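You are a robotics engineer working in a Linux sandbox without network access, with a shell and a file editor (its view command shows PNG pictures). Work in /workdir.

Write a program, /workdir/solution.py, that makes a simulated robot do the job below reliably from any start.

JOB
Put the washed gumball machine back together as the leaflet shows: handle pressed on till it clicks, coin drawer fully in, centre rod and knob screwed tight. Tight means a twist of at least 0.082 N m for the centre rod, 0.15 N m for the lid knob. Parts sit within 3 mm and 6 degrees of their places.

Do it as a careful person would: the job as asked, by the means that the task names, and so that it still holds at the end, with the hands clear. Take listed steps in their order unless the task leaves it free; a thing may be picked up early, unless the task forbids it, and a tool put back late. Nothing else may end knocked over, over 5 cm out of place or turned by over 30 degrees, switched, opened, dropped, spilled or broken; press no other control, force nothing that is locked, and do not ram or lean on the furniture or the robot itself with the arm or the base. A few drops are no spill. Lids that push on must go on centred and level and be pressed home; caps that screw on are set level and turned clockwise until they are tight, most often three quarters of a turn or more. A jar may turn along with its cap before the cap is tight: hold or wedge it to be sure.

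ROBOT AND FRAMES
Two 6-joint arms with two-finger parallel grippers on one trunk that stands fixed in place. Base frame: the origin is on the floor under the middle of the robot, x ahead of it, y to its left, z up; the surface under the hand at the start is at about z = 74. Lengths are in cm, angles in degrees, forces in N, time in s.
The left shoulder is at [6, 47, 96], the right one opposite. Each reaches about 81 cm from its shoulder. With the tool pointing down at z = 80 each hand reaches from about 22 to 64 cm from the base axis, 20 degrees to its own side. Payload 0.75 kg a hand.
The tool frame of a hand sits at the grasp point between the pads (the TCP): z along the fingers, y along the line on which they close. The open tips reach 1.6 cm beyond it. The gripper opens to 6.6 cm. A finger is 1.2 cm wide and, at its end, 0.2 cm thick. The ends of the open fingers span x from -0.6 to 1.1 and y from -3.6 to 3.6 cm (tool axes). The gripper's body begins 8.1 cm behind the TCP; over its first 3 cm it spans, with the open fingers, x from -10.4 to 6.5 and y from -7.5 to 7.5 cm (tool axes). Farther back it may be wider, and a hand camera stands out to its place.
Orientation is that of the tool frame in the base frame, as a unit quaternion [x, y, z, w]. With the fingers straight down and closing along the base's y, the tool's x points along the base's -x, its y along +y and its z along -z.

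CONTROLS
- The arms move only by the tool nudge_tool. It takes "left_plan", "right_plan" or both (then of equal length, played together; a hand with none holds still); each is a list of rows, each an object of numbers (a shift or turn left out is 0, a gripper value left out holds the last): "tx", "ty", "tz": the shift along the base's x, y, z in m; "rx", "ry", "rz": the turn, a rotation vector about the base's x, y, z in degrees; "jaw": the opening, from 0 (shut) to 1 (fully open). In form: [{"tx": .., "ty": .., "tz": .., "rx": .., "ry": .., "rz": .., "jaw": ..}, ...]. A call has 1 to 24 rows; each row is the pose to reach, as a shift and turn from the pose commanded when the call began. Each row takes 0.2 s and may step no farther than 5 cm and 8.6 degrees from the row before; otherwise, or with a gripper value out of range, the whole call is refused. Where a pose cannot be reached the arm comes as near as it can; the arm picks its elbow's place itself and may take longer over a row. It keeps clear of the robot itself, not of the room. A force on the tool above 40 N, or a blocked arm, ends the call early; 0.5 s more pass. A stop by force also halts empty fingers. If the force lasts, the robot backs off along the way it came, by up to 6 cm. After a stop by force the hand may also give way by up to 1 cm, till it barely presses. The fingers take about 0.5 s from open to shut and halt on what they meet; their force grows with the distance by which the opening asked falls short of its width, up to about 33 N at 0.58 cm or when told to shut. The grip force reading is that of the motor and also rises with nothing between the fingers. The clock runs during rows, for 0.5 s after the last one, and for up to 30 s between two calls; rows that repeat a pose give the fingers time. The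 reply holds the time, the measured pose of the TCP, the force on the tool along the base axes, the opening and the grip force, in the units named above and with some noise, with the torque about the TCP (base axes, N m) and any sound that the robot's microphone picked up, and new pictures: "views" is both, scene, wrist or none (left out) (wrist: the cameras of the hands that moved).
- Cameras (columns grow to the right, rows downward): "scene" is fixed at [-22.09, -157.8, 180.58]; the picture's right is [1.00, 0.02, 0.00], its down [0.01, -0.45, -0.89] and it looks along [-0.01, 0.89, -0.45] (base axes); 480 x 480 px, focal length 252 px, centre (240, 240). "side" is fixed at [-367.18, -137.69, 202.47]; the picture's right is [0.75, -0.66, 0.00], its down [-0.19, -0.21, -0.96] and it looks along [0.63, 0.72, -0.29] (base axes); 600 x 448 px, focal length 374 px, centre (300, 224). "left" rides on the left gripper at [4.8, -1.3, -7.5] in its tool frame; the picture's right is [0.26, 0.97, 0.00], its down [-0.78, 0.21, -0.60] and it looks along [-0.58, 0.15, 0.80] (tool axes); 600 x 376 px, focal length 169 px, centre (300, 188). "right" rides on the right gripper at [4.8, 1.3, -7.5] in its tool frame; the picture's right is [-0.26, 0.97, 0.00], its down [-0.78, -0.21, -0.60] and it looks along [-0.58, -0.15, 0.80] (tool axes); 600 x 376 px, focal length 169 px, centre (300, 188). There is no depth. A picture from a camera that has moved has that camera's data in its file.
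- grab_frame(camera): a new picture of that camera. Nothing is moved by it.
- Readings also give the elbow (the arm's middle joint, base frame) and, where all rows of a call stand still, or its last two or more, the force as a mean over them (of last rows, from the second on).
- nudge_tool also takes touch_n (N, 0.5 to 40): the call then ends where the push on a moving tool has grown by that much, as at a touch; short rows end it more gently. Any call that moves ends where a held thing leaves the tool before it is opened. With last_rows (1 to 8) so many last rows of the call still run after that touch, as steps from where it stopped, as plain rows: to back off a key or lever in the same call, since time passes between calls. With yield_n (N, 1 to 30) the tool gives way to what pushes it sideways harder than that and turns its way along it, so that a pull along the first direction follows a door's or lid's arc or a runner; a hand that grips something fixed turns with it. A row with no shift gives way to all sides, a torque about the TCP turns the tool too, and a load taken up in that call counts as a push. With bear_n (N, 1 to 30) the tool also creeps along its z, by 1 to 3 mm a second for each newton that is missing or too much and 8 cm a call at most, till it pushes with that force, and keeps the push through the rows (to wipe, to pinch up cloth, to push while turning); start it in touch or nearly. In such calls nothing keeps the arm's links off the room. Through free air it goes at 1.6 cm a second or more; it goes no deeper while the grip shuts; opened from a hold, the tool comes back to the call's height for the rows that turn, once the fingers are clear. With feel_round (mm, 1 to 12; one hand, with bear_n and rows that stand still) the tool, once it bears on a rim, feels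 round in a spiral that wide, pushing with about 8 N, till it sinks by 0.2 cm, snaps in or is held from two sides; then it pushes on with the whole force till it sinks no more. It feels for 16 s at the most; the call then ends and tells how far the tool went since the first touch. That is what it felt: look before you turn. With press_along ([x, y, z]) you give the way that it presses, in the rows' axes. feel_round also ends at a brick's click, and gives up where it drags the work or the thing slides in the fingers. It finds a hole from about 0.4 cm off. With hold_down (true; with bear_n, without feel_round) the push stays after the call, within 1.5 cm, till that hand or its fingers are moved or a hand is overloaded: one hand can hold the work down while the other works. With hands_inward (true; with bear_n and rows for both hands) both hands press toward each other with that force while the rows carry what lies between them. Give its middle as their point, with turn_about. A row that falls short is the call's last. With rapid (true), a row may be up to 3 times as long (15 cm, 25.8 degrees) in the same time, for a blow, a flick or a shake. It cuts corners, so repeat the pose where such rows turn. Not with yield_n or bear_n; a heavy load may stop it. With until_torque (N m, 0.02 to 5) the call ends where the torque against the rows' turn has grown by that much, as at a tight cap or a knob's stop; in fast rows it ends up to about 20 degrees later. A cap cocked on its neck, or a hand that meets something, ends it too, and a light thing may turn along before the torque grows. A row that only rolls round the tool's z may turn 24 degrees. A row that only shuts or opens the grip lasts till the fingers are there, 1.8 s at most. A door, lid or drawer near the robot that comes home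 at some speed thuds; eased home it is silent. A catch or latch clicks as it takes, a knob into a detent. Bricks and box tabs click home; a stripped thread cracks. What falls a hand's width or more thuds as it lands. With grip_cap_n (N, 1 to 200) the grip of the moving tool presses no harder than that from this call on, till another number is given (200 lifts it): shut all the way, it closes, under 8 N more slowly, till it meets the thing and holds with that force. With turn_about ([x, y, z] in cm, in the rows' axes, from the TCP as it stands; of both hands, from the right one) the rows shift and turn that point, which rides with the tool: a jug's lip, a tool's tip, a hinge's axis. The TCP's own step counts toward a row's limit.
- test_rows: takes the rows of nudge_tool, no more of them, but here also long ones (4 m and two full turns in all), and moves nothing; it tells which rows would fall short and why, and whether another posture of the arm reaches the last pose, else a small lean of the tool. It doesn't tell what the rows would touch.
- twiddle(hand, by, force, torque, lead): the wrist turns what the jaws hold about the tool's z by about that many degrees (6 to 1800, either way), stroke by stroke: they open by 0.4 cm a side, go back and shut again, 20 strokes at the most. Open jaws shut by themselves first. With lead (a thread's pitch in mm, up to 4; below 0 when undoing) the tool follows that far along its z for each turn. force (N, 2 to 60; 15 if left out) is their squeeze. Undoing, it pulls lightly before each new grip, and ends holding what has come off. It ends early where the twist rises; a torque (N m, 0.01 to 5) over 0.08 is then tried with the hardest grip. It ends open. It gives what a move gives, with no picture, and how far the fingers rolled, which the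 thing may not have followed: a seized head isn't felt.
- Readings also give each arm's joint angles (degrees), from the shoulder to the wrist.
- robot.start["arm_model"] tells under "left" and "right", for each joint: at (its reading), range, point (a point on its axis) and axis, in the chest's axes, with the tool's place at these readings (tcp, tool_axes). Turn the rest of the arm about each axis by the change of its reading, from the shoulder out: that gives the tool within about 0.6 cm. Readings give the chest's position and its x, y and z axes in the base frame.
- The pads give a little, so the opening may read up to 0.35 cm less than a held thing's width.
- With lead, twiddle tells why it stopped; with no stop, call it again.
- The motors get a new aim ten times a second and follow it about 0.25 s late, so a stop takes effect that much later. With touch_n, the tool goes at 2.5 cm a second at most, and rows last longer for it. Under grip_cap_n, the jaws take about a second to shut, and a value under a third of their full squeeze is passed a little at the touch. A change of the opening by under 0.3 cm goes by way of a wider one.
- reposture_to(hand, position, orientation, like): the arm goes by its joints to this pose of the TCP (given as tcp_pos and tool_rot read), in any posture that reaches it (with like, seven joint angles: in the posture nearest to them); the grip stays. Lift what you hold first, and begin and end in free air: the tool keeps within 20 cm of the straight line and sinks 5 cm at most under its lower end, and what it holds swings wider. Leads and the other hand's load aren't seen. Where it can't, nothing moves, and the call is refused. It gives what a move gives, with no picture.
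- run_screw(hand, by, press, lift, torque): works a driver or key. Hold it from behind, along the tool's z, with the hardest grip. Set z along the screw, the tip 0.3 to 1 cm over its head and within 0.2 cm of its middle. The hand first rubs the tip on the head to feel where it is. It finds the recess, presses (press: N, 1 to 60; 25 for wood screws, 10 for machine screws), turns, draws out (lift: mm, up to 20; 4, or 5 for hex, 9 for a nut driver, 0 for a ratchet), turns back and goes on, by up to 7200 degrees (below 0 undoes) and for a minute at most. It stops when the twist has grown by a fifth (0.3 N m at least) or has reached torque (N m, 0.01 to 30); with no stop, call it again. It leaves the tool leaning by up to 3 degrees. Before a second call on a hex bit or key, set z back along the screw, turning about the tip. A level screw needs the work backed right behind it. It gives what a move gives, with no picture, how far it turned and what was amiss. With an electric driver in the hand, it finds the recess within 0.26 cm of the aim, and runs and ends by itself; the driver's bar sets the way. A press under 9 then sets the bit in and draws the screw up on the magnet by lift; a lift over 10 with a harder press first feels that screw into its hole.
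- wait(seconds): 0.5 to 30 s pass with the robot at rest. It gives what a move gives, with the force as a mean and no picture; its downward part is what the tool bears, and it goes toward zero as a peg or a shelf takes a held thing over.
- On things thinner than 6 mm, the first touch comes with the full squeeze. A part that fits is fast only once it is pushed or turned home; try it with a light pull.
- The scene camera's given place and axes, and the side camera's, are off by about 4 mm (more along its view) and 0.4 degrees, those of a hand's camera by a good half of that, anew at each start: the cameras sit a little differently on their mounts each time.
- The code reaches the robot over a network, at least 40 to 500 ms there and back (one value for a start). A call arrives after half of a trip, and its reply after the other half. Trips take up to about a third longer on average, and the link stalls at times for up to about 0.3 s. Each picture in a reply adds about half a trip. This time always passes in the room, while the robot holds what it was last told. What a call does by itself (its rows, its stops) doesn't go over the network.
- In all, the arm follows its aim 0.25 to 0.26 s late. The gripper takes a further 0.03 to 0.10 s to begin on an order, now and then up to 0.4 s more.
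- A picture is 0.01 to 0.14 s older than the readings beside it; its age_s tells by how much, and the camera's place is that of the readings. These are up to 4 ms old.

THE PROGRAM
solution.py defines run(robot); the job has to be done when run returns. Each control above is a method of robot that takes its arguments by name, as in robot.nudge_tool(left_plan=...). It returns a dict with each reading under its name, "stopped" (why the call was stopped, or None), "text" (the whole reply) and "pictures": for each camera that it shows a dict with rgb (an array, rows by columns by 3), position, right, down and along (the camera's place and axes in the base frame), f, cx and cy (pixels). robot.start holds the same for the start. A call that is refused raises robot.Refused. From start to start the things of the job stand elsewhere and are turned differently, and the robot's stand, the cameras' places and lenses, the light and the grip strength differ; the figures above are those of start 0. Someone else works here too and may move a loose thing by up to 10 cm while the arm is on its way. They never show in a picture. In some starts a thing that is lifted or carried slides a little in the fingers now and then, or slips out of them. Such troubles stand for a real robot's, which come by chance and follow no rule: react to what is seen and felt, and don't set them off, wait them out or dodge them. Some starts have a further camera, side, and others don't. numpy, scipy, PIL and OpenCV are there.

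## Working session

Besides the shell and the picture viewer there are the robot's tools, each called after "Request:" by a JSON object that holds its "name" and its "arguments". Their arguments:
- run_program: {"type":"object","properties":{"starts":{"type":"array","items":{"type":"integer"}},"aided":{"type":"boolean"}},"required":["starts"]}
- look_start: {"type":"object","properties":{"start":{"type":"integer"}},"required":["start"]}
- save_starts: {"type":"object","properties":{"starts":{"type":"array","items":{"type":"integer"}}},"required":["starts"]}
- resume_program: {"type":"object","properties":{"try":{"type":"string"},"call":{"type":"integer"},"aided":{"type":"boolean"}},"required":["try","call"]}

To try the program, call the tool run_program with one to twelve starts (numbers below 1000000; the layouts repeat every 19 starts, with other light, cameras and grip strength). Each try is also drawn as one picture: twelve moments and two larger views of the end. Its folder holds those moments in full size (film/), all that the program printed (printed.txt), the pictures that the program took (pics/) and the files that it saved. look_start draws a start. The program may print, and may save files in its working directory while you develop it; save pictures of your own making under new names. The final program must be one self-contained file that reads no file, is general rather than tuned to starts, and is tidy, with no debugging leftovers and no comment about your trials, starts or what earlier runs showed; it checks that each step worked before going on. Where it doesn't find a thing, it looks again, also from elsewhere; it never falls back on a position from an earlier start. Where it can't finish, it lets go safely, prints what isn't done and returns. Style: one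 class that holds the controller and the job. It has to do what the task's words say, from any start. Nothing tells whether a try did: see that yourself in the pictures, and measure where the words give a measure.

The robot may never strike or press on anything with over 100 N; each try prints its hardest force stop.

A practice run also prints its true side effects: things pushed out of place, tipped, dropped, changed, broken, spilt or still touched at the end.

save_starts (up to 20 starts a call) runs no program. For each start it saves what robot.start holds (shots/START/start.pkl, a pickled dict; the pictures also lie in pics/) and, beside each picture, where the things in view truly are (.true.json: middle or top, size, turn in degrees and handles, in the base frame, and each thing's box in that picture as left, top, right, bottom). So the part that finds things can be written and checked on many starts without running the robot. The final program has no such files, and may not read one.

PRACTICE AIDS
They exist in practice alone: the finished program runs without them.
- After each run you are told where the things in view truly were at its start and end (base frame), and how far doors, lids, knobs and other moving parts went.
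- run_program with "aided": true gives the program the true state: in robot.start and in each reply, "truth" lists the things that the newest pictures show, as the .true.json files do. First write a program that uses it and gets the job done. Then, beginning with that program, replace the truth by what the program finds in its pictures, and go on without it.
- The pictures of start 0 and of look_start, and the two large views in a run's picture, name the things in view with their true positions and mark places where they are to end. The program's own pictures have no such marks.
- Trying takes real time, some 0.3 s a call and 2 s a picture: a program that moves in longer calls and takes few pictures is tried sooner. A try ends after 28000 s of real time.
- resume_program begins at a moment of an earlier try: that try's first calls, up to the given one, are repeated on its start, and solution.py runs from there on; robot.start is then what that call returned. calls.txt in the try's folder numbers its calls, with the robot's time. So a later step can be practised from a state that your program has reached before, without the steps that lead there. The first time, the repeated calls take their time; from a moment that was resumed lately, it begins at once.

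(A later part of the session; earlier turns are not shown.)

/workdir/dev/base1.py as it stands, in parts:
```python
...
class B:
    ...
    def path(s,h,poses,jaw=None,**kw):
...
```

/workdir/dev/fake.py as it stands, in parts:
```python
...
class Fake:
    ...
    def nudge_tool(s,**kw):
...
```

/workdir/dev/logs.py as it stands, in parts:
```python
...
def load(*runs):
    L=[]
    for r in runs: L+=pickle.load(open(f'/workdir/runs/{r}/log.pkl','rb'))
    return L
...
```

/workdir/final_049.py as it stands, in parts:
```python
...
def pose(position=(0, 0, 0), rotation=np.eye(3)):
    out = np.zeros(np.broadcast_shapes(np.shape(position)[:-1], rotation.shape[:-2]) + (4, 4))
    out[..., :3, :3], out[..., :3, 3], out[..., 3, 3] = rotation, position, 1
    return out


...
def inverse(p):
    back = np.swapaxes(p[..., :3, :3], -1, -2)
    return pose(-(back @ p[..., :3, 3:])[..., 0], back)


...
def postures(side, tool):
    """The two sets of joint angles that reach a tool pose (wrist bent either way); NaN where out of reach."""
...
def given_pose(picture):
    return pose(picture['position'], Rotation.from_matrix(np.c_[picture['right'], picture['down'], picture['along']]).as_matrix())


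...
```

```bash
cd /workdir; cat src/h_planning.py src/i_handling.py; grep -n "def leeway" -A8 src/d_arm.py; grep -n "def posture_near" -A14 src/d_arm.py; cat dev/mk.sh; cat dev/xs.py
```

```text
    # ------------------------------------------------------------ choosing grasps and places

    @contextmanager
    def supposing(self, cleared=(), fitted=()):
        """Plans as if some loose parts were cleared away and others fitted."""
        before = self.ignored, self.fitted
        self.ignored, self.fitted = [*self.ignored, *cleared], [*self.fitted, *fitted]
        try:
            yield
        finally:
            self.ignored, self.fitted = before

    def stances(self, arm, name, tools, openings, way=4 * Z, close=(), body=None, careful=True):
        """For tool poses (places by grasps): the postures at them, backed off from them and shifted by way, and their cost."""
        q = postures(arm.side, np.stack([tools, tools @ shift(z=-4), pose(np.reshape(way, (-1, 1, 3))) @ tools], 2))
        room = np.where(np.nan_to_num(np.abs(q - q[..., :1, :]).max((-1, -2)), nan=99) < 60, leeway(q).min(-1), -99)
        cost = 4 * np.exp(-np.maximum(room, 0) / 9) + 3 * (q[..., 0, 4] < 0) + 0.0001 * q[..., 0, 3] ** 2
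        cost = np.where(room > 1.5, cost, np.inf)
        q, cost = np.where((cost[0] <= cost[1])[..., None, None], q[0], q[1]), cost.min(0)
        tips = carry(tools, [(-0.1, 0, 1.56), (0.85, 0, 1.56)])[..., 2].min(-1) - np.abs(tools[..., 2, 1]) * openings / 2
        cost[tips < self.estimate[36] - 0.1] = np.inf
        obstacles = self.obstacles([name], close, body) if careful else self.obstacles(PARTS, ())[1:]
        for opening in np.unique(openings):
            good = np.isfinite(cost) & (openings == opening)
            if good.any():
                free = self.clearance(arm, q[good], hand_balls(arm.side, opening), obstacles, alone=True)[1].min((1, 2))
                cost[good] += np.where(free > 0.2, 3 * np.exp(-np.maximum(free, 0) / 0.7), np.inf)
        return q, cost

    def takings(self, arm, name, places, choice, body=None):
        """Stances for taking a part from the table, or from where it lies askew in the machine."""
        close = ['body'] + self.fitted if self.in_machine(name) else []
        q, cost = self.stances(arm, name, places[:, None] @ choice.approach, choice.opening, self.way_out(name), close, body)
        return q, cost + choice.cost

    def way_out(self, name):
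        """The shift that frees a part from where it lies."""
        if not self.in_machine(name):
            return Z * (5 if name == 'rod' else 3)
        body, door = self.where('body'), ENTRIES[name]
        out = (inverse(body) @ self.where(name) - PARTS[name].seat)[:3, 3] @ door.way
        return body[:3, :3] @ door.way * max(door.clear + 2 - out, 2)

    def seatings(self, arm, name, body, turns, tools, openings):
        """Stances with a part in its seat, for each turn of that seat and each pose of the tool on the part."""
        machine, way = ['body'] + self.fitted, body[:3, :3] @ ENTRIES[name].way * (ENTRIES[name].clear + 2)
        q, cost = self.stances(arm, name, (body @ turns @ PARTS[name].seat)[:, None] @ tools, openings, way, machine, body)
        cost[self.room_for(name, pose(np.outer([0, 0.5, 1], way)) @ body @ PARTS[name].seat, machine).min() < 0.4] = np.inf
        return q, cost + np.nan_to_num(stiffness_cost(q[..., 0, :]) / 2)

    def fittings(self, arm, name, body):
        """For each final grasp of a part: the best turn of its seat, the postures there, and their cost."""
        choice, turns = GRASPS[name][GRASPS[name].final], symmetries(name)
        q, cost = self.seatings(arm, name, body, turns, choice.tool, choice.opening)
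        if name == 'globe':  # the hand must also be able to make up for the globe's sagging
            contact = spin(Z, choice.about) @ pose(GLOBE_RIM)
            sagged = contact @ spin(X, 9) @ inverse(contact) @ choice.tool
            cost = np.clip(self.seatings(arm, name, body, turns, sagged, choice.opening)[1], cost, cost + 6)
        if name in THREADS:
            cost += np.nan_to_num(SIDES[arm.side] * q[..., 0, 5] / 150 + 1) * (choice.lean == 0)
        if name == 'handle':
            for n, k in zip(*np.nonzero(np.isfinite(cost))):
                cost[n, k] += max(self.plan_brace(self.other(arm), body, q[n, k, 0]).cost - 6, 0)
        best, each = cost.argmin(0), np.arange(len(choice))
        return turns[best], q[best, each], cost[best, each]

    def plan_brace(self, arm, body, busy):
        """How this arm can hold the body by its wall while the other one has the posture busy."""
        choice = GRASPS['body'][GRASPS['body'].tool[:, 1, 3] > -3]
        q, cost = (v[0] for v in self.stances(arm, 'body', (body @ choice.tool)[None], choice.opening, Z, self.fitted, body))
        cost += choice.cost + 3 * (np.abs(choice.tool[:, 0, 3]) > 3)
        theirs, sizes = arm_balls(self.other(arm).side, busy, hand_balls(self.other(arm).side, 4))
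        for k in np.flatnonzero(np.isfinite(cost)):
            own, radii = arm_balls(arm.side, q[k], hand_balls(arm.side, 3))
            apart = (norm(own[..., None, :] - theirs) - sizes - radii[:, None]).min()
            cost[k] += 8 * np.exp(2 - apart) if apart > 2 else np.inf
        k = cost.argmin()
        return SimpleNamespace(arm=arm, grasp=choice[k], postures=q[k], before=q[k, 1], cost=cost[k])

    def plan_fitting(self, name, body, places=None):
        """For each place of a part, the cheapest way to take it from there into the machine in one grasp."""
        places, choice = self.where(name)[None] if places is None else places, GRASPS[name][GRASPS[name].final]
        plans = [SimpleNamespace(cost=np.inf)] * len(places)
        for arm in self.arms.values():
            turns, there, cost = self.fittings(arm, name, body)
            cost += [self.setbacks.count((arm.side, grasp.tool.tobytes())) for grasp in choice]
            good = np.argsort(cost + choice.cost)[:min(np.isfinite(cost).sum(), 5000 // len(places))]
            q, total = self.takings(arm, name, places, choice[good]) if len(good) else ((), ())
            for n, row in enumerate(total):
                k = (row + cost[good]).argmin()
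                if row[k] + cost[good[k]] < plans[n].cost:
                    plans[n] = SimpleNamespace(arm=arm, grasp=choice[good[k]], before=q[n, k, 1], turn=turns[good[k]],
                                               there=there[good[k], 2], cost=row[k] + cost[good[k]])
        return plans

    def room_for(self, name, places, skip=()):
        """How far a part would be from other things at each of these places."""
        balls = balls_of(PARTS[name].solids)
        points = carry(places, balls[:, :3])
        return np.min([(distance_to(block, carry(inverse(place), points)) - balls[:, 3]).min(-1)
                       for place, block, _ in self.obstacles([name, *skip])[1:]], 0)

    def plan_move(self, name, body, avoid=np.zeros((0, 3))):
        """The best way to put a part down elsewhere, from where it can go into the machine; avoid lists circles (x, y, radius).
        A tumbled part is brought as near to standing as one grasp allows."""
        lies = [lie for lie in PARTS[name].lies if (self.tumbled(name) if is_tumbled(lie) else name != 'rod')]
        plans = (self.plan_laying(name, lie, body, avoid) for lie in lies)
        return next((plan for plan in plans if np.isfinite(plan.cost)), SimpleNamespace(cost=np.inf))

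    def plan_laying(self, name, lie, body, avoid):
        x, y, angle = self.random.uniform((22, -60, 0), (66, 60, 360), (3000, 3)).T
        places, size = shift(x, y, self.estimate[36]) @ spin(Z, angle), max(PARTS[name].reach, LOOKS[name].radius)
        near = np.min([norm(places[:, :2, 3] - shoulder(side)[:2]) for side in SIDES], 0)
        places = places[(near > 22) & (near < 62) & self.on_table(places, size)]
        room = np.minimum(self.room_for(name, places @ lie), (norm(places[:, None, :2, 3] - avoid[:, :2]) - avoid[:, 2]).min(1, initial=99) - size)
        keep = np.flatnonzero(room > 1.5)[:700 if name in SIDE_PARTS and not is_tumbled(lie) else 200]
        if not len(keep):
            return SimpleNamespace(cost=np.inf)
        places, plans = places[keep] @ lie, []
        if is_tumbled(lie) and name != 'rod':
            righting = GRASPS[name][np.abs(GRASPS[name].lean) < 55]
            later = np.min([self.takings(arm, name, places, righting)[1].min(1) for arm in self.arms.values()], 0)
        else:
            later = [plan.cost for plan in self.plan_fitting(name, body, places)]
        later = np.minimum(later, 14 + 0.1 * np.abs(places[:, 1, 3]))
        later += 3 * np.exp(-room[keep] / 2) + 0.02 * norm((places - self.where(name))[:, :3, 3])
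        for arm in self.arms.values():
            q, cost = (v[0] for v in self.takings(arm, name, self.where(name)[None], GRASPS[name]))
            good = np.argsort(cost)[:min(np.isfinite(cost).sum(), 24)]
            best = np.argsort(later + np.maximum(norm(places[:, :2, 3] - shoulder(arm.side)[:2]) - 60, 0) ** 2 / 12)[:150]
            if len(good):
                there, total = self.stances(arm, name, places[best, None] @ GRASPS[name].tool[good], GRASPS[name].opening[good])
                total += cost[good] + later[best, None]
                n, k = np.unravel_index(total.argmin(), total.shape)
                plans.append(SimpleNamespace(arm=arm, grasp=GRASPS[name][good[k]], before=q[good[k], 1], target=places[best[n]],
                                             there=there[n, k, 2], cost=total[n, k]))
        return min(plans, key=lambda plan: plan.cost, default=SimpleNamespace(cost=np.inf))

    def plan_return(self, arm):
        """Where the held part can be stood back, as near as may be to where it came from, and the posture above that."""
        name, home = arm.held, self.homes[arm.held]
        steps = self.random.normal(0, (8, 8, 50), (500, 3)) * np.linspace(0, 1.5, 500)[:, None]
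        places = shift(*steps[:, :2].T) @ pose(home[:3, 3]) @ spin(Z, steps[:, 2]) @ pose(-home[:3, 3]) @ home
        q, cost = (v[:, 0] for v in self.stances(arm, name, places[:, None] @ inverse(arm.hold), np.array([arm.gap + 1.8]), close=['rest']))
        cost += 0.3 * norm(steps[:, :2]) + 0.01 * np.abs(steps[:, 2]) + np.nan_to_num(0.01 * norm(q[:, 2] - self.angles(arm)))
        cost[1:] += 20 * ((self.room_for(name, places) < 1) | ~self.on_table(places, LOOKS[name].radius) | (name == 'rod'))[1:]
        return places[cost.argmin()], q[cost.argmin(), 2]

    def hindrances(self, name, body=None):
        """What it costs at best to take a part, or to fit it into the body at this pose, if loose parts may be cleared away.
        Also gives those parts, and circles to keep them out of."""
        def best():
            options = [(arm, *self.fittings(arm, name, body)[1:]) if body is not None else
                       (arm, *[v[0] for v in self.takings(arm, name, self.where(name)[None], GRASPS[name])]) for arm in self.arms.values()]
            return min(((cost.min(), arm, q[cost.argmin()]) for arm, q, cost in options), key=lambda option: option[0])

        cost = best()[0]
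        loose = [other for other in self.lying() if other not in (name, 'body', 'rod', 'rest', *self.ignored)]
        with self.supposing(loose):
            cleared, arm, q = best() if cost > 5 else (cost, None, None)
            if cleared + 4 >= cost:
                return cost, [], np.zeros((0, 3))
            busy = [(arm, q)]
            if name == 'handle' and body is not None:
                busy.append((self.other(arm), self.plan_brace(self.other(arm), body, q[0]).postures))
        balls = [np.c_[arm_balls(arm.side, q, hand_balls(arm.side, 5))] for arm, postures in busy for q in postures]
        if body is not None:
            door = ENTRIES[name]
            balls += [balls_at(name, body @ pose(door.way * out) @ PARTS[name].seat) for out in np.linspace(0, door.clear + 2, 3)]
        balls = np.concatenate(balls)
        hits = [other for other in loose if self.gap_to(other, balls[:, :3], balls[:, 3]) < 1]
        return cleared + sum(map(CLEARING.get, hits)), hits, balls[balls[:, 2] - balls[:, 3] < TABLE + 10][:, [0, 1, 3]]

    def shut_in(self, name, body):
        """By how much a part is harder to take with the machine at this pose than without it."""
        if name in self.ignored or norm((self.where(name) - body)[:2, 3]) > 26:
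            return 0
        beside, alone = (min(self.takings(arm, name, self.where(name)[None], GRASPS[name], there)[1].min(initial=25)
                             for arm in self.arms.values()) for there in (body, shift(z=-99) @ body))
        return max(beside - alone - 1, 0)

    def ease_of_fitting(self, name, bodies):
        """Rough cost of fitting a part for each pose of the body, with a price for having to put it down on the way."""
        choice, door, costs = GRASPS[name][GRASPS[name].final], ENTRIES[name], []
        for arm in self.arms.values():
            taking = np.minimum(self.takings(arm, name, self.where(name)[None], choice)[1], 5 + choice.cost)
            fitting = self.stances(arm, name, (bodies @ PARTS[name].seat)[:, None] @ choice.tool, choice.opening,
                                   bodies[:, :3, :3] @ door.way * (door.clear + 2), careful=False)[1]
            costs.append((taking + fitting).min(1))
        return np.minimum(np.min(costs, 0), 30)

    def gap_to(self, name, middles, radii):
        """How far a part is from a set of balls, or from each of several sets."""
        own = carry(inverse(self.where(name)), middles)
        return np.min([(distance_to(block, own) - radii).min(-1) for block in PARTS[name].solids], 0)

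    def in_the_way(self, bodies):
        """For each loose part, whether the body with what is fitted to it would come too near it at these poses."""
        balls = np.concatenate([balls_at(name, PARTS[name].seat) for name in ['body'] + self.fitted])
        balls = balls[balls[:, 2] < 4]
        return {name: self.gap_to(name, carry(bodies, balls[:, :3]), balls[:, 3]) < (2.8 if name in ('globe', 'rest') else 1.8)
                for name in self.lying() if name != 'body'}

    def plan_station(self, names):
        """Where the body should stand for fitting these parts: its poses on the way there, and the parts in that way."""
        now, sides = self.where('body'), [name for name in names if name in SIDE_PARTS]
        x, y, angle = grid(np.arange(31, 58, 2.5), np.arange(-21, 22, 3.5), np.arange(-180, 180, 15) if sides else [0, -20, 20])
        steps = np.r_[np.zeros((1, 3)), np.c_[x - now[0, 3], y - now[1, 3], angle]]
        bodies = shift(*steps[:, :2].T) @ now @ spin(Z, steps[:, 2])
        near, far = np.sort([norm(bodies[:, :2, 3] - shoulder(side)[:2]) for side in SIDES], 0)
        cost = (np.maximum(near - 51, 0) ** 2 / 6 + np.maximum(far - 59, 0) ** 2 / 20) * (0.25 if sides else 1)
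        cost += 0.04 * norm(steps[:, :2]) + 0.006 * np.abs(steps[:, 2]) + steps.any(1) * (2.5 + 99 * ~self.on_table(bodies, 7))
        for name in SIDE_PARTS:
            if name not in self.fitted:
                cost += self.ease_of_fitting(name, bodies) * (1 if name in names else 0.15)
< truncated lines 217-225 >
...ace(cost=cost[k] + station.cost, hits=station.hits, options=options)
            for n, name in enumerate(names):
                with self.supposing(station.hits, names[:n]):
                    if station.cost < best.cost:
                        station.cost += self.shut_in(name, bodies[k])
                    if station.cost < best.cost and name in sides:
                        station.cost += np.clip(self.hindrances(name, bodies[k])[0] - 3, 0, 20)
            best = min(best, station, key=lambda option: option.cost)
        for option in best.options if len(best.options) > 1 else ():
            with self.supposing(option.hits):
                option.cost += 0.3 * self.plan_drag(option.way).cost
        return min(best.options, key=lambda option: option.cost)

    def ways_to(self, step):
        """Ways to shift and turn the body by a step (x, y, angle), at once or one first, with the parts that are in each way."""
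        now, options = self.where('body'), []
        if not step.any():
            return [SimpleNamespace(cost=0, way=now[None], hits=[])]
        even = np.linspace(0, 1, 2 + int(norm(step[:2]) / 1.5 + abs(step[2]) / 10))
        early, late = np.clip([2 * even, 2 * even - 1], 0, 1)
        for shifted, turned in ((even, even), (even, late), (early, late), (even, early)):
            way = shift(*np.outer(step[:2], shifted)) @ now @ spin(Z, turned * step[2])
            hits = [name for name, hit in self.in_the_way(way).items() if hit[1:].sum() > hit[0] * min(3, len(way) - 1)]
            options.append(SimpleNamespace(cost=sum(map(CLEARING.get, hits)), way=way, hits=hits))
        return options

    def plan_drag(self, way):
        """The grasp on the body's wall that takes it farthest along its way."""
        plans, choice = [], GRASPS['body']
        choice = choice[choice.tool[:, 1, 3] > -3] if 'chute' in self.fitted else choice
        for arm in self.arms.values():
            tools = way[:, None] @ choice.tool
            with self.supposing(self.fitted):
                q, cost = self.stances(arm, 'body', tools, choice.opening, Z)
            cost[0] = self.stances(arm, 'body', tools[:1], choice.opening, Z, self.fitted)[1][0]
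            smooth = np.abs(np.diff(q[:, :, 0], axis=0, prepend=q[:1, :, 0])).max(-1) < 40
            good = np.cumprod(np.isfinite(cost) & smooth, 0).astype(bool)
            total = np.where(good, cost + stiffness_cost(q[:, :, 0]), 0).max(0) + choice.cost + 20 * (1 - good.mean(0)) + 99 * ~good[1]
            k = total.argmin()
            plans.append(SimpleNamespace(arm=arm, grasp=choice[k], before=q[0, k, 1], way=way[good[:, k]], cost=total[k]))
        return min(plans, key=lambda plan: plan.cost)

    def on_table(self, places, radius):
        return look_up(self.table_room, ((places[:, :2, 3] - CELLS[0, 0, :2]) / CELL)[:, ::-1]) >= radius

    # ------------------------------------------------------------ picking up and putting down

    def sight(self, arm, name, doubt=None, needed=True):
        """Takes a picture and gives the part's pose; doubt tells how far it may have been pushed since the last look."""
        if doubt:
            self.new_spot(name, self.where(name), doubt)
        view = arm.view = self.picture(arm)
        if arm.held:
            self.check_held(view)
        if name in self.turn_evidence and not self.in_machine(name):
            self.check_turn(view, name)
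        place, spot = self.measure(view, name), self.spots[name]
        if place is None and name == 'body' and arm.held not in HANGING:
            self.new_spot(name, self.where(name), (0.9, 0.9, 7))
            place = self.measure(view, name)
        if place is None:
            self.spots[name] = spot
            if needed:
                self.absences += [(name, self.where(name)[:3, 3])] * (name != 'body' and (name not in self.homes or self.in_machine(name)))
                self.lose(name, 'is not where it was')
        if not arm.job:
            self.watch(view, name)
        return self.where(name) if place is None else place

    def check_held(self, view, doubt=None):
        arm = self.arms[view.side]
        if not self.measure_held(view, doubt) and arm.gap < 0.6 * arm.held_gap:
            self.lose_hold(arm)

    def take(self, name, plan):
        """Shuts the fingers on a part."""
        arm, grasp, self.views = plan.arm, plan.grasp, []
        if not self.other(arm).held:
            self.park(self.other(arm))
        self.travel(arm, plan.before, grasp.opening)
        for back in (1.8, 0):
            place = self.sight(arm, name) @ grasp.approach @ inverse(grasp.tool)
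            if self.lost and not self.other(arm).held:
                raise RuntimeError('something has been moved')
            self.slide(arm, place @ grasp.tool @ shift(z=-back))
        self.settle(arm, place @ grasp.tool, within=0.08, tries=5)
        self.touched.add(name)
        if grasp.skew:  # gently at first, since a hard pinch on a slant would shoot the part away
            self.square_up(arm, name, grasp)
            self.grip(arm, 0, 4)
        self.grip(arm, 0, 7 if grasp.skew and arm.gap > grasp.width + 0.25 else 200)
        arm.grasp = grasp
        if not max(-0.45, 0.05 - grasp.width) < arm.gap - grasp.width < (0.8 if name in ('body', 'ring') else 0.35 + abs(grasp.skew) / 18):
            self.absences += [(name, self.where(name)[:3, 3])] * bool(self.in_machine(name))
            self.lose(name, 'was missed')
        pinch = pose(grasp.pinch)
        astray = step_between(pinch, inverse(self.tool(arm)) @ place @ grasp.tool @ pinch)
        if name != 'body':
            astray *= (1, 0, 1, 0, 1, 0)  # the fingers centre and square a light part
        if name == 'ring':
            astray[1] = np.sign(inverse(grasp.tool)[1, 3]) * min(grasp.width - arm.gap, 0) / 2  # a finger may rest on its ledge
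        arm.hold = moved(pinch, astray) @ inverse(grasp.tool @ pinch)
        arm.held, arm.held_gap, arm.clearness = name, arm.gap, 0.6
        if grasp.skew and arm.gap > grasp.width + 0.05:  # it has jammed before it was turned square
            view, unturned = self.picture(arm), step_between(arm.hold, inverse(grasp.approach))
            fits = [self.fit_held(view, hold, spread(0.15, 2.5)) for hold in moved(arm.hold, np.outer(np.linspace(0, 1, 6), unturned))]
            arm.hold = max(fits, key=lambda found: found.evidence).hold

    def square_up(self, arm, name, grasp):
        """Pushes the near end of a long part aside with an open finger, which turns the part square to the hand."""
        aside = (inverse(grasp.approach) - inverse(grasp.tool))[1, 3]
        if abs(aside) > 0.9:
            tools = self.tool(arm) @ shift(y=np.linspace(0, aside, 8))
            q = posture_near(arm.side, tools, self.angles(arm))
            room = self.clearance(arm, q[leeway(q) > -5], self.balls(arm), self.obstacles([name], ())[1:])[1].min(1)
            self.slide(arm, tools[np.cumprod(room[1:] > 0.3).sum()], pace=0.4)

    def pick(self, name, plan):
        arm, way = plan.arm, self.way_out(name)
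        home = self.homes.get(name) if self.in_machine(name) else self.where(name)
        self.take(name, plan)
        self.homes[name] = home
        self.turn_evidence.pop(name, None)
        self.slide(arm, pose(way) @ self.tool(arm), pace=1, free=False)
        self.check_held(self.picture(arm), GRIPPED)

    def let_go(self, arm, spare=1.8, back=4):
        """Takes the load off the arm, opens the fingers and backs off."""
        self.follow(arm, self.angles(arm)[None], free=False)
        arm.held = arm.job = None
        self.grip(arm, arm.gap + spare)
        tools = self.tool(arm) @ shift(z=-np.linspace(0, back, 9))
        within_reach = np.cumprod(leeway(posture_near(arm.side, tools, self.angles(arm))) > -8).sum()
        self.slide(arm, tools[max(within_reach - 1, 0)], free=False)

    def put_down(self, arm, target, near):
        """Stands the held part on the table; near is a posture like the one needed above the target."""
        name = arm.held
        self.travel(arm, posture_near(arm.side, shift(z=3) @ target @ inverse(arm.hold), near))
        self.check_held(self.picture(arm))
        self.slide(arm, shift(z=0.5) @ target @ inverse(arm.hold), pace=1)
        self.slide(arm, shift(z=-0.2) @ target @ inverse(arm.hold), pace=0.3, free=False)
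        self.new_spot(name, self.tool(arm) @ arm.hold, (0.4, 0.4, 4), nearest_lie(name, target))
        self.let_go(arm)
        self.sight(arm, name)

    def move(self, name, plan):
        """Puts a part down elsewhere on the table."""
        if not np.isfinite(plan.cost):
            raise RuntimeError('the %s is out of reach' % PARTS[name].title)
        self.pick(name, plan)
        self.put_down(plan.arm, plan.target, plan.there)

    def drag(self, plan):
        """Draws the body over the table by its wall; it is too heavy to lift."""
        arm = plan.arm
        self.take('body', plan)
        for leg in np.array_split(plan.way[1:], -(-len(plan.way[1:]) // 5)):
            hold, path = arm.hold, [self.angles(arm)]
            for place in leg:
                path.append(posture_near(arm.side, place @ inverse(hold), path[-1]))
            going = self.follow(arm, self.paced(arm, np.array(path), 1), free=False)
            if not (self.measure_held(self.picture(arm), spread(0.3, 0.3, 0.1, 1.5, 1.5, 6)) and going):
                break
        now = self.tool(arm) @ arm.hold
        if 0.7 < norm((leg[-1] - now)[:2, 3]) < 3:
            self.slide(arm, shift(*1.6 * (leg[-1] - now)[:2, 3]) @ self.tool(arm), pace=1, free=False)
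        self.new_spot('body', self.tool(arm) @ arm.hold, (0.6, 0.6, 6))
        self.let_go(arm, 2)
        self.sight(arm, 'body')

    def bring_body(self, names):
        """Clears the way and drags the body to where these parts are easy to fit."""
        for _ in range(5):
            station = self.plan_station(names)
            if len(station.way) < 2:
                return
            _, hits, circles = self.hindrances('body')
            circles = np.r_[circles, np.c_[station.way[:, :2, 3], np.full(len(station.way), SWEEP)]]
            for name in dict.fromkeys(station.hits + hits):
                self.move(name, self.plan_move(name, station.way[-1], circles))
            plan = self.plan_drag(station.way)
            if len(plan.way) < 2:
                raise RuntimeError('the body is out of reach')
            self.drag(plan)
            if norm((self.where('body') - station.way[-1])[:2, 3]) < 1.5 and abs(heading(inverse(self.where('body')) @ station.way[-1])) < 10:
                return

    def make_room(self, name, body=None):
        """Clears away what hinders taking a part, or fitting it into the body."""
        _, hits, circles = self.hindrances(name, body)
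        for other in hits:
            self.move(other, self.plan_move(other, self.where('body'), circles))

    def stand_up(self, name):
        for _ in range(5):
            if not self.tumbled(name):
                return
            if not PARTS[name].period and self.where(name)[2, 2] < -0.9:  # it is round, so any side can be the one to end on top
                places, grasp = self.where(name) @ spin(Z, ROUND), GRASPS[name][GRASPS[name].tool[:, 1, 2] < -0.6]
                cost = [self.takings(arm, name, places, grasp)[1].min(1) for arm in self.arms.values()]
                self.new_spot(name, places[np.min(cost, 0).argmin()], (0.3, 0.3, 3))
            self.make_room(name)
            self.move(name, self.plan_move(name, self.where('body')))
        raise RuntimeError('the %s does not stand up' % PARTS[name].title)

    def fetch(self, name):
        """Picks a part up so that it can be fitted; first clears the way, and puts it down in a better place if need be."""
        self.make_room(name, self.where('body'))
        self.make_room(name)
        if not any(np.isfinite(self.fittings(arm, name, self.where('body'))[2]).any() for arm in self.arms.values()):
            raise RuntimeError('there is no room to fit the %s' % PARTS[name].title)
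        for limit in (7, 10, 14, np.inf):
            plan = self.plan_fitting(name, self.where('body'))[0]
            if plan.cost < limit:
                break
            detour = self.plan_move(name, self.where('body'))
            if plan.cost < detour.cost + 2:
                break
            self.move(name, detour)
        if not np.isfinite(plan.cost):
            raise RuntimeError('no grasp takes the %s into the machine' % PARTS[name].title)
        self.setbacks.append((plan.arm.side, plan.grasp.tool.tobytes()))
        self.pick(name, plan)
        job = self.begin_job(name, plan)
        job.arm.hold = job.arm.hold @ spin(Z, job.grasp.about)
        if self.homes.get(name) is not None:
            self.homes[name] = self.homes[name] @ spin(Z, job.grasp.about)
        job.turn = job.turn @ job.seat @ spin(Z, job.grasp.about) @ inverse(job.seat)
        return job

    def begin_job(self, name, plan):
        plan.name, plan.door, plan.seat, plan.body, plan.arm.job = name, ENTRIES[name], PARTS[name].seat, self.where('body'), plan
        return plan
54:def leeway(q):
55-    """How far the joints are from their limits, a stretched elbow and a straight wrist; negative if out of reach."""
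56-    room = np.minimum(np.minimum(q - LOWEST, HIGHEST - q).min(-1), np.minimum(q[..., 2] - 22, np.abs(q[..., 4]) - 10))
57-    return np.nan_to_num(room, nan=-99)
58-
59-
60-def road(a, b):
61-    """Corners of the way between two postures. The wrist passes its straight position while the other joints rest."""
62-    if a[4] * b[4] >= 0:
47:def posture_near(side, tool, q):
48-    both = postures(side, tool)
49-    both = q + wrap(both - q)
50-    first = np.abs(both[0] - q).sum(-1) < np.abs(both[1] - q).sum(-1)
51-    return np.where(first[..., None], both[0], both[1])
52-
53-
54-def leeway(q):
55-    """How far the joints are from their limits, a stretched elbow and a straight wrist; negative if out of reach."""
56-    room = np.minimum(np.minimum(q - LOWEST, HIGHEST - q).min(-1), np.minimum(q[..., 2] - 22, np.abs(q[..., 4]) - 10))
57-    return np.nan_to_num(room, nan=-99)
58-
59-
60-def road(a, b):
61-    """Corners of the way between two postures. The wrist passes its straight position while the other joints rest."""
#!/bin/bash
cd /workdir; cat src/[a-y]_*.py dev/devbase.py dev/common.py dev/$1.py > solution.py; python -c "import ast;ast.parse(open('solution.py').read())"
def job(me):
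    n=[0]; rep=me.report
    def report(t):
        rep(t); n[0]+=1
        if n[0]>(0 if not hasattr(me,'table_room') or 'rest' in me.lost else 7): raise KeyError('enough')
    me.report=report
    me.persist(me.survey); me.persist(me.map_table)
    for arm in reversed(me.arms.values()): me.persist(me.calibrate,arm)
    me.persist(me.install,'drawer',[])
def run(robot): dev_run(robot,job)
```

```bash
cd /workdir; ls runs/049_start109 runs/049_start109/pics | tail -50; cat runs/049_start109/pics/$(ls runs/049_start109/pics | grep json | tail -1); sed -n 1,46p src/d_arm.py; grep -n "def find_mount" -A12 src/g_core.py; grep -n "CORNER_FIRST\|ENTRIES" -A3 src/f_holds.py | head -60
```

```text
061_right.json
061_right.png
064_right.json
064_right.png
066_right.json
066_right.png
071_right.json
071_right.png
073_right.json
073_right.png
075_right.json
075_right.png
081_right.json
081_right.png
084_right.json
084_right.png
086_right.json
086_right.png
093_right.json
093_right.png
095_right.json
095_right.png
102_right.json
102_right.png
106_left.json
106_left.png
108_left.json
108_left.png
116_left.json
116_left.png
118_left.json
118_left.png
120_left.json
120_left.png
135_left.json
135_left.png
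137_left.json
137_left.png
153_left.json
153_left.png
155_left.json
155_left.png
157_left.json
157_left.png
159_left.json
159_left.png
163_left.json
163_left.png
171_left.json
171_left.png
{"position": [50.85, 5.07, 89.51], "right": [-0.992, -0.046, 0.1177], "down": [-0.0995, 0.8588, -0.5025], "along": [-0.0779, -0.5102, -0.8566], "f": 169.1, "cx": 300.0, "cy": 188.0, "age_s": 0.137}

# ---------------------------------------------------------------- the arms

SIDES = {'right': 1, 'left': -1}
UPPER_ARM, FOREARM, HAND, BEND = 30.585, 30.0, 19.97, 11.23
LOWEST, HIGHEST = np.array([-175, -104, 2, -175, -105, -175.]), np.array([175, 70, 178, 175, 126, 175.])
PLAY = np.array([0.17, 0.55, 0.42, 0.17, 0.22, 0.17])  # how far a joint's aim must lead before friction lets it go
DROOP = np.array([0, -0.17, -0.09, -0.7, -0.45, 0])  # how far it must lead for each N m of the arm's weight
DRAG = np.array([0, 0.075, 0, 0, 0, 0])  # how that weight adds to the play
GIVE = np.array([0.31, 0.31, 0.31, 0.75, 0.75, 3.8])  # how far a joint yields to each N m
OPEN = 6.6
PINCH = np.array([0.35, 0, 1.0])  # where the fingertips hold a thing, in the tool's frame


def shoulder(side):
    return np.array([6, -47 * SIDES[side], 96.])


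def links(side, q):
    """Poses of the upper arm, forearm, wrist and tool."""
    s, q = SIDES[side], np.moveaxis(q, -1, 0)
    upper = pose(shoulder(side)) @ spin(Z, s * q[0]) @ spin(Y, q[1] + BEND)
    fore = upper @ shift(z=UPPER_ARM) @ spin(Y, q[2] - BEND)
    wrist = fore @ shift(z=FOREARM) @ spin(Z, s * q[3]) @ spin(Y, q[4])
    return upper, fore, wrist, wrist @ shift(z=HAND) @ spin(Z, s * q[5])


def tool_at(side, q):
    return links(side, q)[3]


def postures(side, tool):
    """The two sets of joint angles that reach a tool pose (wrist bent either way); NaN where out of reach."""
    s, w = SIDES[side], carry(tool, -HAND * Z) - shoulder(side)
    d = np.where(norm(w) < UPPER_ARM + FOREARM, np.maximum(norm(w), 2), np.nan)
    swing, drop = np.degrees(np.arctan2(w[..., 1], w[..., 0])), angle_between(w, Z)
    up, down = (np.degrees(np.arccos((a * a + d * d - b * b) / (2 * a * d)))
                for a, b in ((UPPER_ARM, FOREARM), (FOREARM, UPPER_ARM)))
    m = inverse(spin(Z, swing) @ spin(Y, drop + down)) @ tool
    return np.stack([np.stack([s * swing, drop - up - BEND, up + down + BEND,
                               s * np.degrees(np.arctan2(f * m[..., 1, 2], f * m[..., 0, 2])),
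                               f * np.degrees(np.arccos(np.clip(m[..., 2, 2], -1, 1))),
                               s * np.degrees(np.arctan2(f * m[..., 2, 1], -f * m[..., 2, 0]))], -1) for f in (1, -1)])


282:    def find_mount(self, arm, picture):
283-        tool = inverse(given_pose(picture)) @ tool_at(arm.side, arm.read)
284-        arm.lens = self.view_of(arm, picture)
285-        found = fit(arm.lens, sampled(finger_shape(arm.gap), 0.15), tool, seen_from(tool, spread(0.25, 0.2)))
286-        arm.mount = inverse(found.seen if found.worth > 0.5 else tool)
287-        arm.lens.mask = finger_mask(arm.lens, arm.mount, 0)
288-
289-    def picture(self, arm):
290-        view = self.view_of(arm, self.robot.grab_frame(camera=arm.side)['pictures'][arm.side])
291-        view.mask = finger_mask(view, self.mount(arm), arm.gap)
292-        return view
293-
294-    def blockers(self, view, name, seen):
94:CORNER_FIRST = [stage(0.2, (0, -0.25, -0.3), (0, -7, 4.5), (0.15, 0.12, 0.1)),
95-                stage(-0.17, (0, -0.25, -0.3), (0, -7, 4.5), (0.08, 0.2, 0.2)),
96-                stage(-0.17, (0, 0.3, 0.6), (0, -7, 4.5), (0.15, 0.25, 0.25)),
97-                stage(-0.8, (0, 0.25, 0.95), (0, -1, 2), 0.55)]
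--
103:ENTRIES = dict(
104:    drawer=entry(X, [5.71], (0, 0.1, 0.1), nose=(-4.05, 1.98, 2.19), stages=CORNER_FIRST),
105-    chute=entry(Z, [8], (0.12, 0, 0), nose=(0, 1.5, 0), stages=DOWN_THE_FACE),
106-    plate=entry(Z, [4.6], (0.12, 0, 0), nose=(0, -2.4, 0), stages=DOWN_THE_FACE, spare=0.4),
107-    handle=entry(-Y, [0.9], (0.08, 0, 0.08), stages=[stage(0.4, within=(0.05, 0.15, 0.05)), stage(-0.6)], guide='plate'),
```

```bash
cd /workdir; export OMP_NUM_THREADS=1; cat > /tmp/q109.py <<'E'
import json,glob
exec(open('/workdir/final_049.py').read())
np.set_printoptions(precision=1,suppress=True,linewidth=150)
R=np.array([[0.26,0.97,0],[-0.78,0.21,-0.6],[-0.58,0.15,0.8]]).T
u,_,v=np.linalg.svd(R); R=u@v
mount=pose((4.8,-1.3,-7.5),R)
for f in sorted(glob.glob('runs/049_start109/pics/*_left.json')):
    p=json.load(open(f)); cam=given_pose(p); t=cam@inverse(mount)
    print(f[-13:],t[:3,3],postures('left',t))
E
python /tmp/q109.py | tail -30; cat runs/049_start109/calls.txt | sed -n 150,200p; ls runs/049_start109
```

```text
047_left.json [42.4  4.9 85.2] [[  33.2   39.3  100.7  102.7   51.6   23. ]
 [  33.2   39.3  100.7  -77.3  -51.6 -157. ]]
051_left.json [42.4 -3.4 88.1] [[  45.4   40.5   74.1   47.    40.5  -92.3]
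 [  45.4   40.5   74.1 -133.   -40.5   87.7]]
106_left.json [49.   2.3 79.8] [[  36.9   53.4   63.    41.3   49.    96.2]
 [  36.9   53.4   63.  -138.7  -49.   -83.8]]
108_left.json [48.9  0.9 78.1] [[  38.    57.1   59.    41.1   48.7   97.2]
 [  38.    57.1   59.  -138.9  -48.7  -82.8]]
116_left.json [48.8 -0.1 79.4] [[  38.9   56.9   56.6   39.5   50.2  100.1]
 [  38.9   56.9   56.6 -140.5  -50.2  -79.9]]
118_left.json [44.3  8.3 76.9] [[  32.6   54.2   67.5   41.1   65.7   62.5]
 [  32.6   54.2   67.5 -138.9  -65.7 -117.5]]
120_left.json [43.   7.3 77.7] [[  36.6   49.4   72.9   35.4   58.4   71.6]
 [  36.6   49.4   72.9 -144.6  -58.4 -108.4]]
135_left.json [42.5  6.7 77.9] [[  35.5   50.8   71.9   41.4   61.6   66.1]
 [  35.5   50.8   71.9 -138.6  -61.6 -113.9]]
137_left.json [42.4  6.6 78.2] [[  34.7   51.    72.4   44.9   62.4   63.3]
 [  34.7   51.    72.4 -135.1  -62.4 -116.7]]
153_left.json [42.6  7.  77.9] [[  32.4   53.1   72.    51.1   65.4   58.6]
 [  32.4   53.1   72.  -128.9  -65.4 -121.4]]
155_left.json [42.5  6.7 78.2] [[  31.7   54.2   71.6   55.2   67.5   55.4]
 [  31.7   54.2   71.6 -124.8  -67.5 -124.6]]
157_left.json [43.4  5.8 79.4] [[  30.4   58.    65.2   60.1   73.9   53.7]
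 [  30.4   58.    65.2 -119.9  -73.9 -126.3]]
159_left.json [43.8  4.3 79.6] [[  31.4   62.3   55.8   58.6   78.4   56.4]
 [  31.4   62.3   55.8 -121.4  -78.4 -123.6]]
163_left.json [44.1  3.  80.5] [[  31.7   65.9   48.8   61.3   82.2   57.7]
 [  31.7   65.9   48.8 -118.7  -82.2 -122.3]]
171_left.json [50.2  0.1 82.1] [[  32.8   56.9   69.1   88.4   51.1   53.7]
 [  32.8   56.9   69.1  -91.6  -51.1 -126.3]]
150 334.5 s reposture_to
151 336.1 s nudge_tool
152 337.0 s reposture_to
153 338.7 s nudge_tool
154 339.6 s reposture_to
155 341.2 s nudge_tool
156 342.1 s reposture_to
157 343.8 s nudge_tool
158 344.8 s reposture_to
159 346.3 s nudge_tool
160 347.2 s reposture_to
161 348.9 s nudge_tool
162 349.9 s reposture_to
163 351.5 s nudge_tool
calls.txt
film
film.png
pics
printed.txt
solution.py
```

```bash
cd /workdir; export OMP_NUM_THREADS=1; python - <<'E'
import sys; sys.path.insert(0,'dev')
import cv2, numpy as np
ims=[]
for n in (108,116,118,120,135,137,153,155,157):
    im=cv2.imread('runs/049_start109/pics/%03d_left.png'%n)[60:330,130:490]
    im=cv2.resize(im,None,fx=1.6,fy=1.6,interpolation=cv2.INTER_CUBIC)
    cv2.putText(im,str(n),(5,25),0,0.8,(0,255,255),2); ims.append(im)
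cv2.imwrite('/tmp/s109.png',np.vstack([np.hstack(ims[i:i+3]) for i in (0,3,6)]))
E
sed -n 78,100p runs/049_start109/calls.txt
```

```text
78 205.5 s nudge_tool
79 206.9 s nudge_tool
80 208.3 s nudge_tool
81 210.5 s nudge_tool
82 210.6 s grab_frame
83 216.0 s nudge_tool
84 221.5 s nudge_tool
85 221.6 s grab_frame
86 223.7 s nudge_tool
87 223.8 s grab_frame
88 225.5 s nudge_tool
89 226.9 s nudge_tool
90 228.3 s nudge_tool
91 229.7 s nudge_tool
92 231.1 s nudge_tool
93 233.5 s nudge_tool
94 233.6 s grab_frame
95 237.7 s nudge_tool
96 237.8 s grab_frame
97 240.6 s nudge_tool
98 240.7 s grab_frame
99 242.2 s nudge_tool
100 243.6 s nudge_tool
```

View /tmp/s109.png

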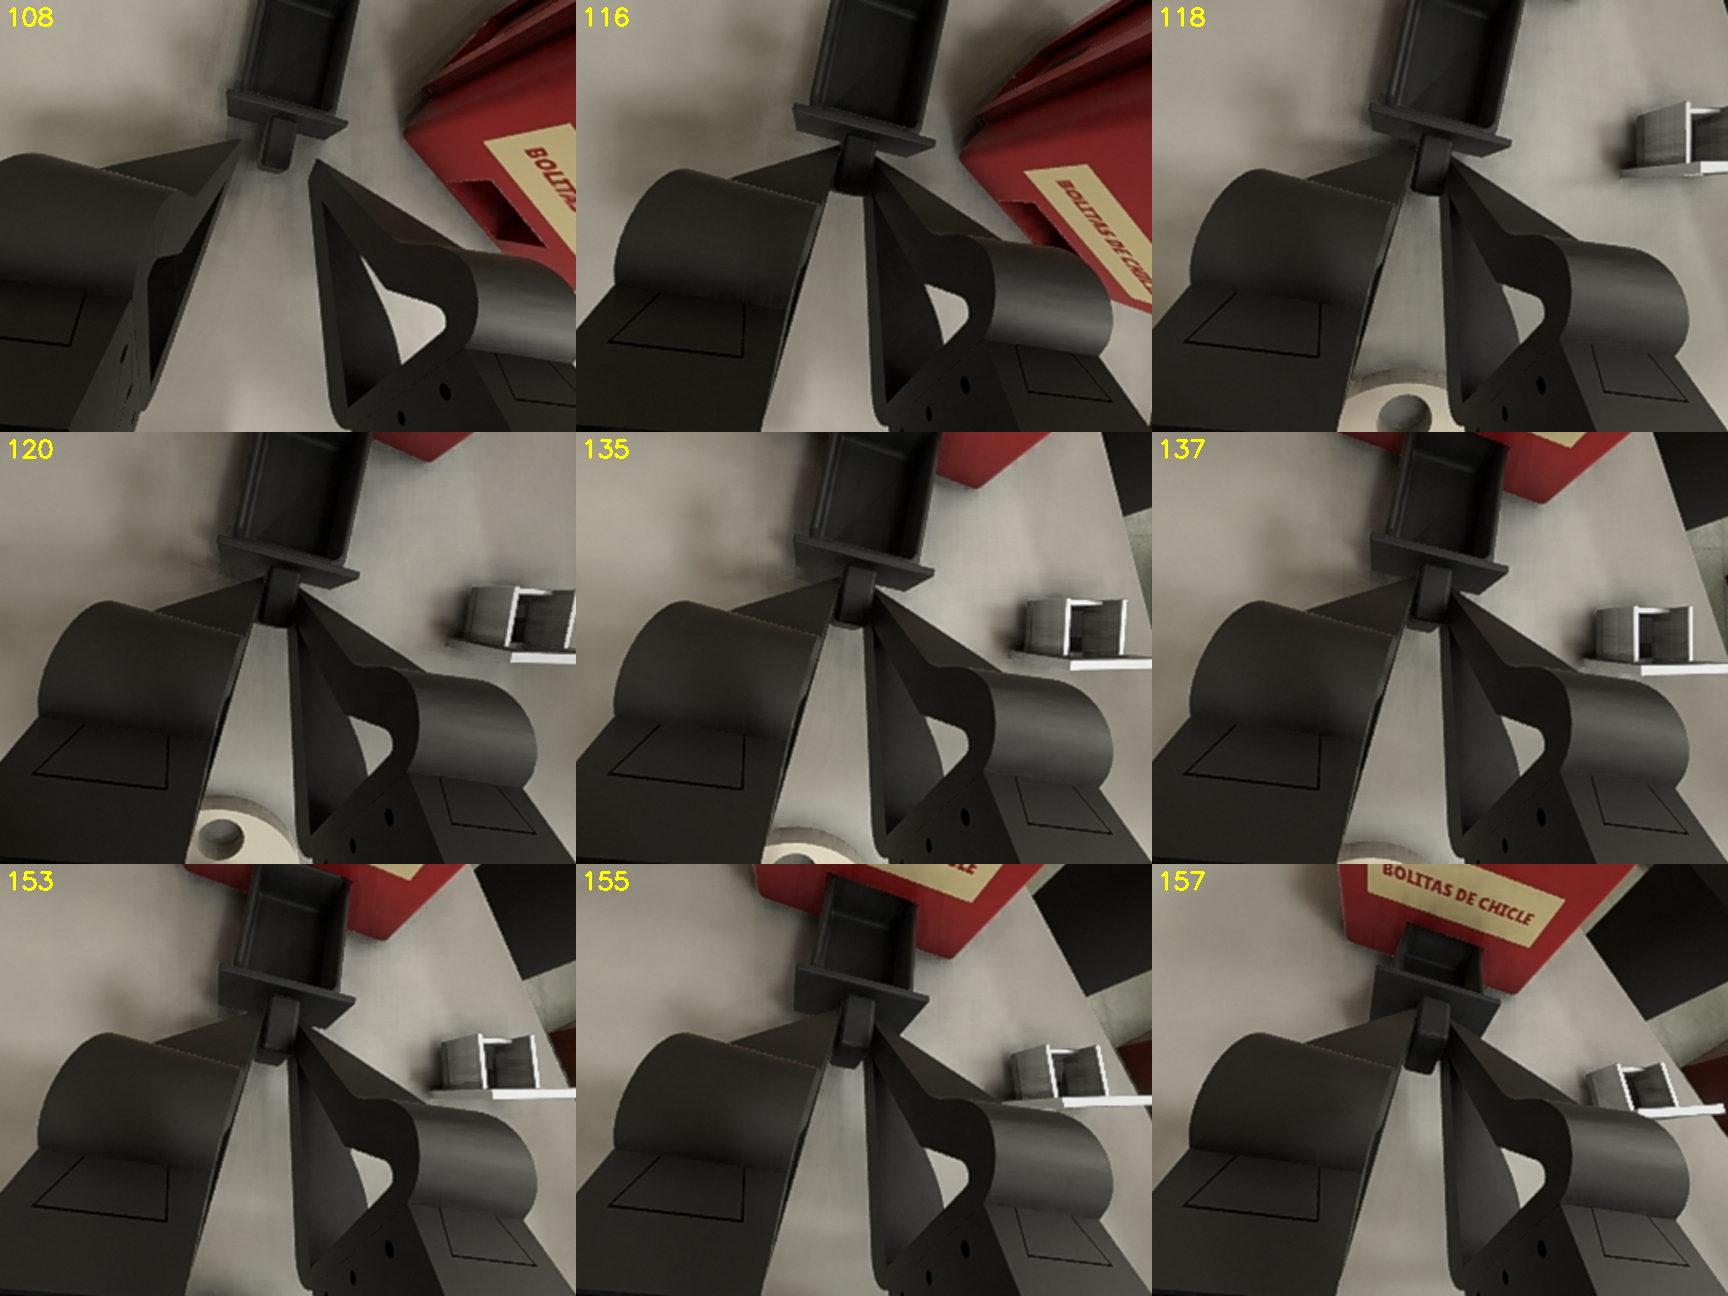

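```bash
cd /workdir; cat > solution.py <<'E'
def run(robot):
    print(robot.start['text'])
    r=robot.wait(seconds=0.5); print(r['text'])
    r=robot.nudge_tool(left_plan=[dict(tz=0.0),dict(tz=0.0)],views='both'); print(r['text'])
E
```

```text
(no output)
```

Request:
{"name": "resume_program", "arguments": {"try": "049_start109", "call": 151}}

```text
start 109: the program ran to its end; ended at 338 s after 2 calls; force stops 6, the hardest at 40 N; side effects: gum drawer is still touched; gum wheel is still touched; picture: runs/051_start109/film.png
truly, at the start (base frame, cm): gumball machine body middle [42.5, -9.7, 78.5], turned 106.0 degrees; coin drawer middle [58.6, -7.6, 75.3], turned 9.0 degrees; gumball chute middle [32.0, 11.4, 75.7], turned -22.0 degrees; coin plate middle [50.3, -26.5, 74.8], turned -160.0 degrees; dispensing wheel middle [50.0, 19.3, 75.0], turned 120.0 degrees; baffle plate middle [37.5, -33.3, 74.7], turned -61.0 degrees; globe ring middle [68.6, 44.0, 74.8], turned -102.0 degrees; gumball globe middle [68.1, 16.6, 79.0], turned -152.0 degrees; globe lid middle [41.6, 39.9, 75.1], turned -49.0 degrees; turning handle middle [55.6, -18.2, 75.2], turned -178.0 degrees; centre rod middle [64.8, -18.2, 81.9], turned -89.0 degrees; lid knob middle [30.8, -13.9, 74.9], turned -38.0 degrees; rod rest middle [64.8, -18.2, 75.5], turned -89.0 degrees
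truly, at the end (base frame, cm): gumball machine body middle [35.8, -5.9, 78.5], turned 42.0 degrees; coin drawer middle [51.0, -4.8, 89.3], turned 87.0 degrees; coin plate middle [50.3, -26.5, 74.8], turned -160.0 degrees; dispensing wheel middle [54.4, 8.7, 75.0], turned 120.0 degrees; baffle plate middle [37.5, -33.3, 74.7], turned -61.0 degrees; globe ring middle [68.6, 44.0, 74.8], turned -102.0 degrees; gumball globe middle [68.1, 16.6, 79.0], turned -152.0 degrees; globe lid middle [41.6, 39.9, 75.1], turned -49.0 degrees; turning handle middle [55.6, -18.2, 75.2], turned -178.0 degrees; centre rod middle [64.8, -18.2, 81.9], turned -89.0 degrees; rod rest middle [64.8, -18.2, 75.5], turned -89.0 degrees; leaflet middle [89.4, 1.0, 87.3], turned -94.0 degrees
ed as far as the arm can: row 5 (row 5: joint 2 at its end (1 is at the shoulder); short by 1.0 cm and 1.0 degrees)
right_tcp_pos: [29.27, -44.19, 116.25]
right_tool_rot: [-0.028, 0.977, 0.034, 0.208]
right_contact_force: [0.5, 0.7, -0.3]
right_moment: [0.02, 0.04, -0.01]
right_finger_gap: 5.68
right_grasp_force: 0.0
right_joint angles: [4.6, -35.9, 0.0, 105.1, 2.6, 86.7, 1.6]
right_elbow: [-6.68, -47.92, 123.71]
left joints allow a turn about the tool's z of: [210.0, -140.0]
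chest position: [-0.0, -0.0, 96.03]
chest axes: [[1.0, 0.0, 0.0002], [0.0, 1.0, 0.0], [-0.0002, 0.0, 1.0]]
stops so far: 6, the hardest at 40 N
stopped in row 5 (left hand): the force on the tool passed its limit at 40 N (the readings are from after the stop); the commanded pose is now the measured one
time_s: 337.1
left_tcp_pos: [51.97, -0.15, 89.24]
left_tool_rot: [0.404, -0.509, 0.587, 0.483]
left_contact_force: [0.0, 0.4, 1.0]
left_mean force: [0.05, 0.63, 1.24]
left_moment: [0.26, 0.14, 0.01]
left_finger_gap: 1.08
left_grasp_force: 33.5
left_joint angles: [30.7, 64.0, 0.0, 62.2, 115.8, 72.4, 35.3]
left_elbow: [31.68, 31.85, 103.89]
right_tcp_pos: [29.28, -44.19, 116.25]
right_tool_rot: [-0.028, 0.977, 0.034, 0.208]
right_contact_force: [-0.4, -0.5, 0.2]
right_mean force: [-0.03, -0.14, -0.04]
right_moment: [-0.03, -0.03, 0.02]
right_finger_gap: 5.68
right_grasp_force: 0.0
right_joint angles: [4.6, -35.9, 0.0, 105.1, 2.6, 86.7, 1.6]
right_elbow: [-6.68, -47.92, 123.71]
chest position: [-0.0, -0.0, 96.03]
chest axes: [[1.0, 0.0, 0.0001], [0.0, 1.0, 0.0], [-0.0001, 0.0, 1.0]]
stops so far: 6, the hardest at 40 N
time_s: 338.1
left_tcp_pos: [51.96, -0.16, 89.23]
left_tool_rot: [0.404, -0.509, 0.587, 0.483]
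left_contact_force: [0.6, -0.1, 0.6]
left_mean force: [0.82, 0.0, 0.48]
left_moment: [0.04, 0.09, -0.05]
left_finger_gap: 1.08
left_grasp_force: 33.1
left_joint angles: [30.7, 64.0, 0.0, 62.2, 115.8, 72.3, 35.3]
left_elbow: [31.68, 31.85, 103.89]
right_tcp_pos: [29.28, -44.19, 116.25]
right_tool_rot: [-0.028, 0.977, 0.034, 0.208]
right_contact_force: [0.4, -0.5, 0.3]
right_mean force: [-0.41, 0.0, 0.29]
right_moment: [0.01, 0.01, 0.02]
right_finger_gap: 5.68
right_grasp_force: 0.1
right_joint angles: [4.6, -35.9, 0.0, 105.1, 2.6, 86.7, 1.6]
right_elbow: [-6.68, -47.92, 123.71]
left joints allow a turn about the tool's z of: [210.0, -140.0]
chest position: [-0.0, -0.0, 96.03]
chest axes: [[1.0, 0.0, 0.0001], [0.0, 1.0, 0.0], [-0.0001, 0.0, 1.0]]
stops so far: 6, the hardest at 40 N
```

```bash
cd /workdir; head -12 runs/051_start109/printed.txt | cut -c1-400; ls runs/051_start109/pics | tail
```

```text
time_s: 336.1
left_tcp_pos: [52.01, -0.13, 89.25]
left_tool_rot: [0.405, -0.508, 0.588, 0.483]
left_contact_force: [-3.7, 3.5, 2.7]
left_moment: [0.53, 0.04, 0.02]
left_finger_gap: 1.09
left_grasp_force: 33.2
left_joint angles: [30.6, 64.0, 0.0, 62.2, 116.0, 72.4, 35.2]
left_elbow: [31.68, 31.85, 103.89]
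left hand out of reach, approached as far as the arm can: row 5 (row 5: joint 2 at its end (1 is at the shoulder); short by 1.0 cm and 1.0 degrees)
right_tcp_pos: [29.27, -44.19, 116.25]
right_tool_rot: [-0.028, 0.977, 0.034, 0.208]
182_left.json
182_left.png
182_scene.json
182_scene.png
```

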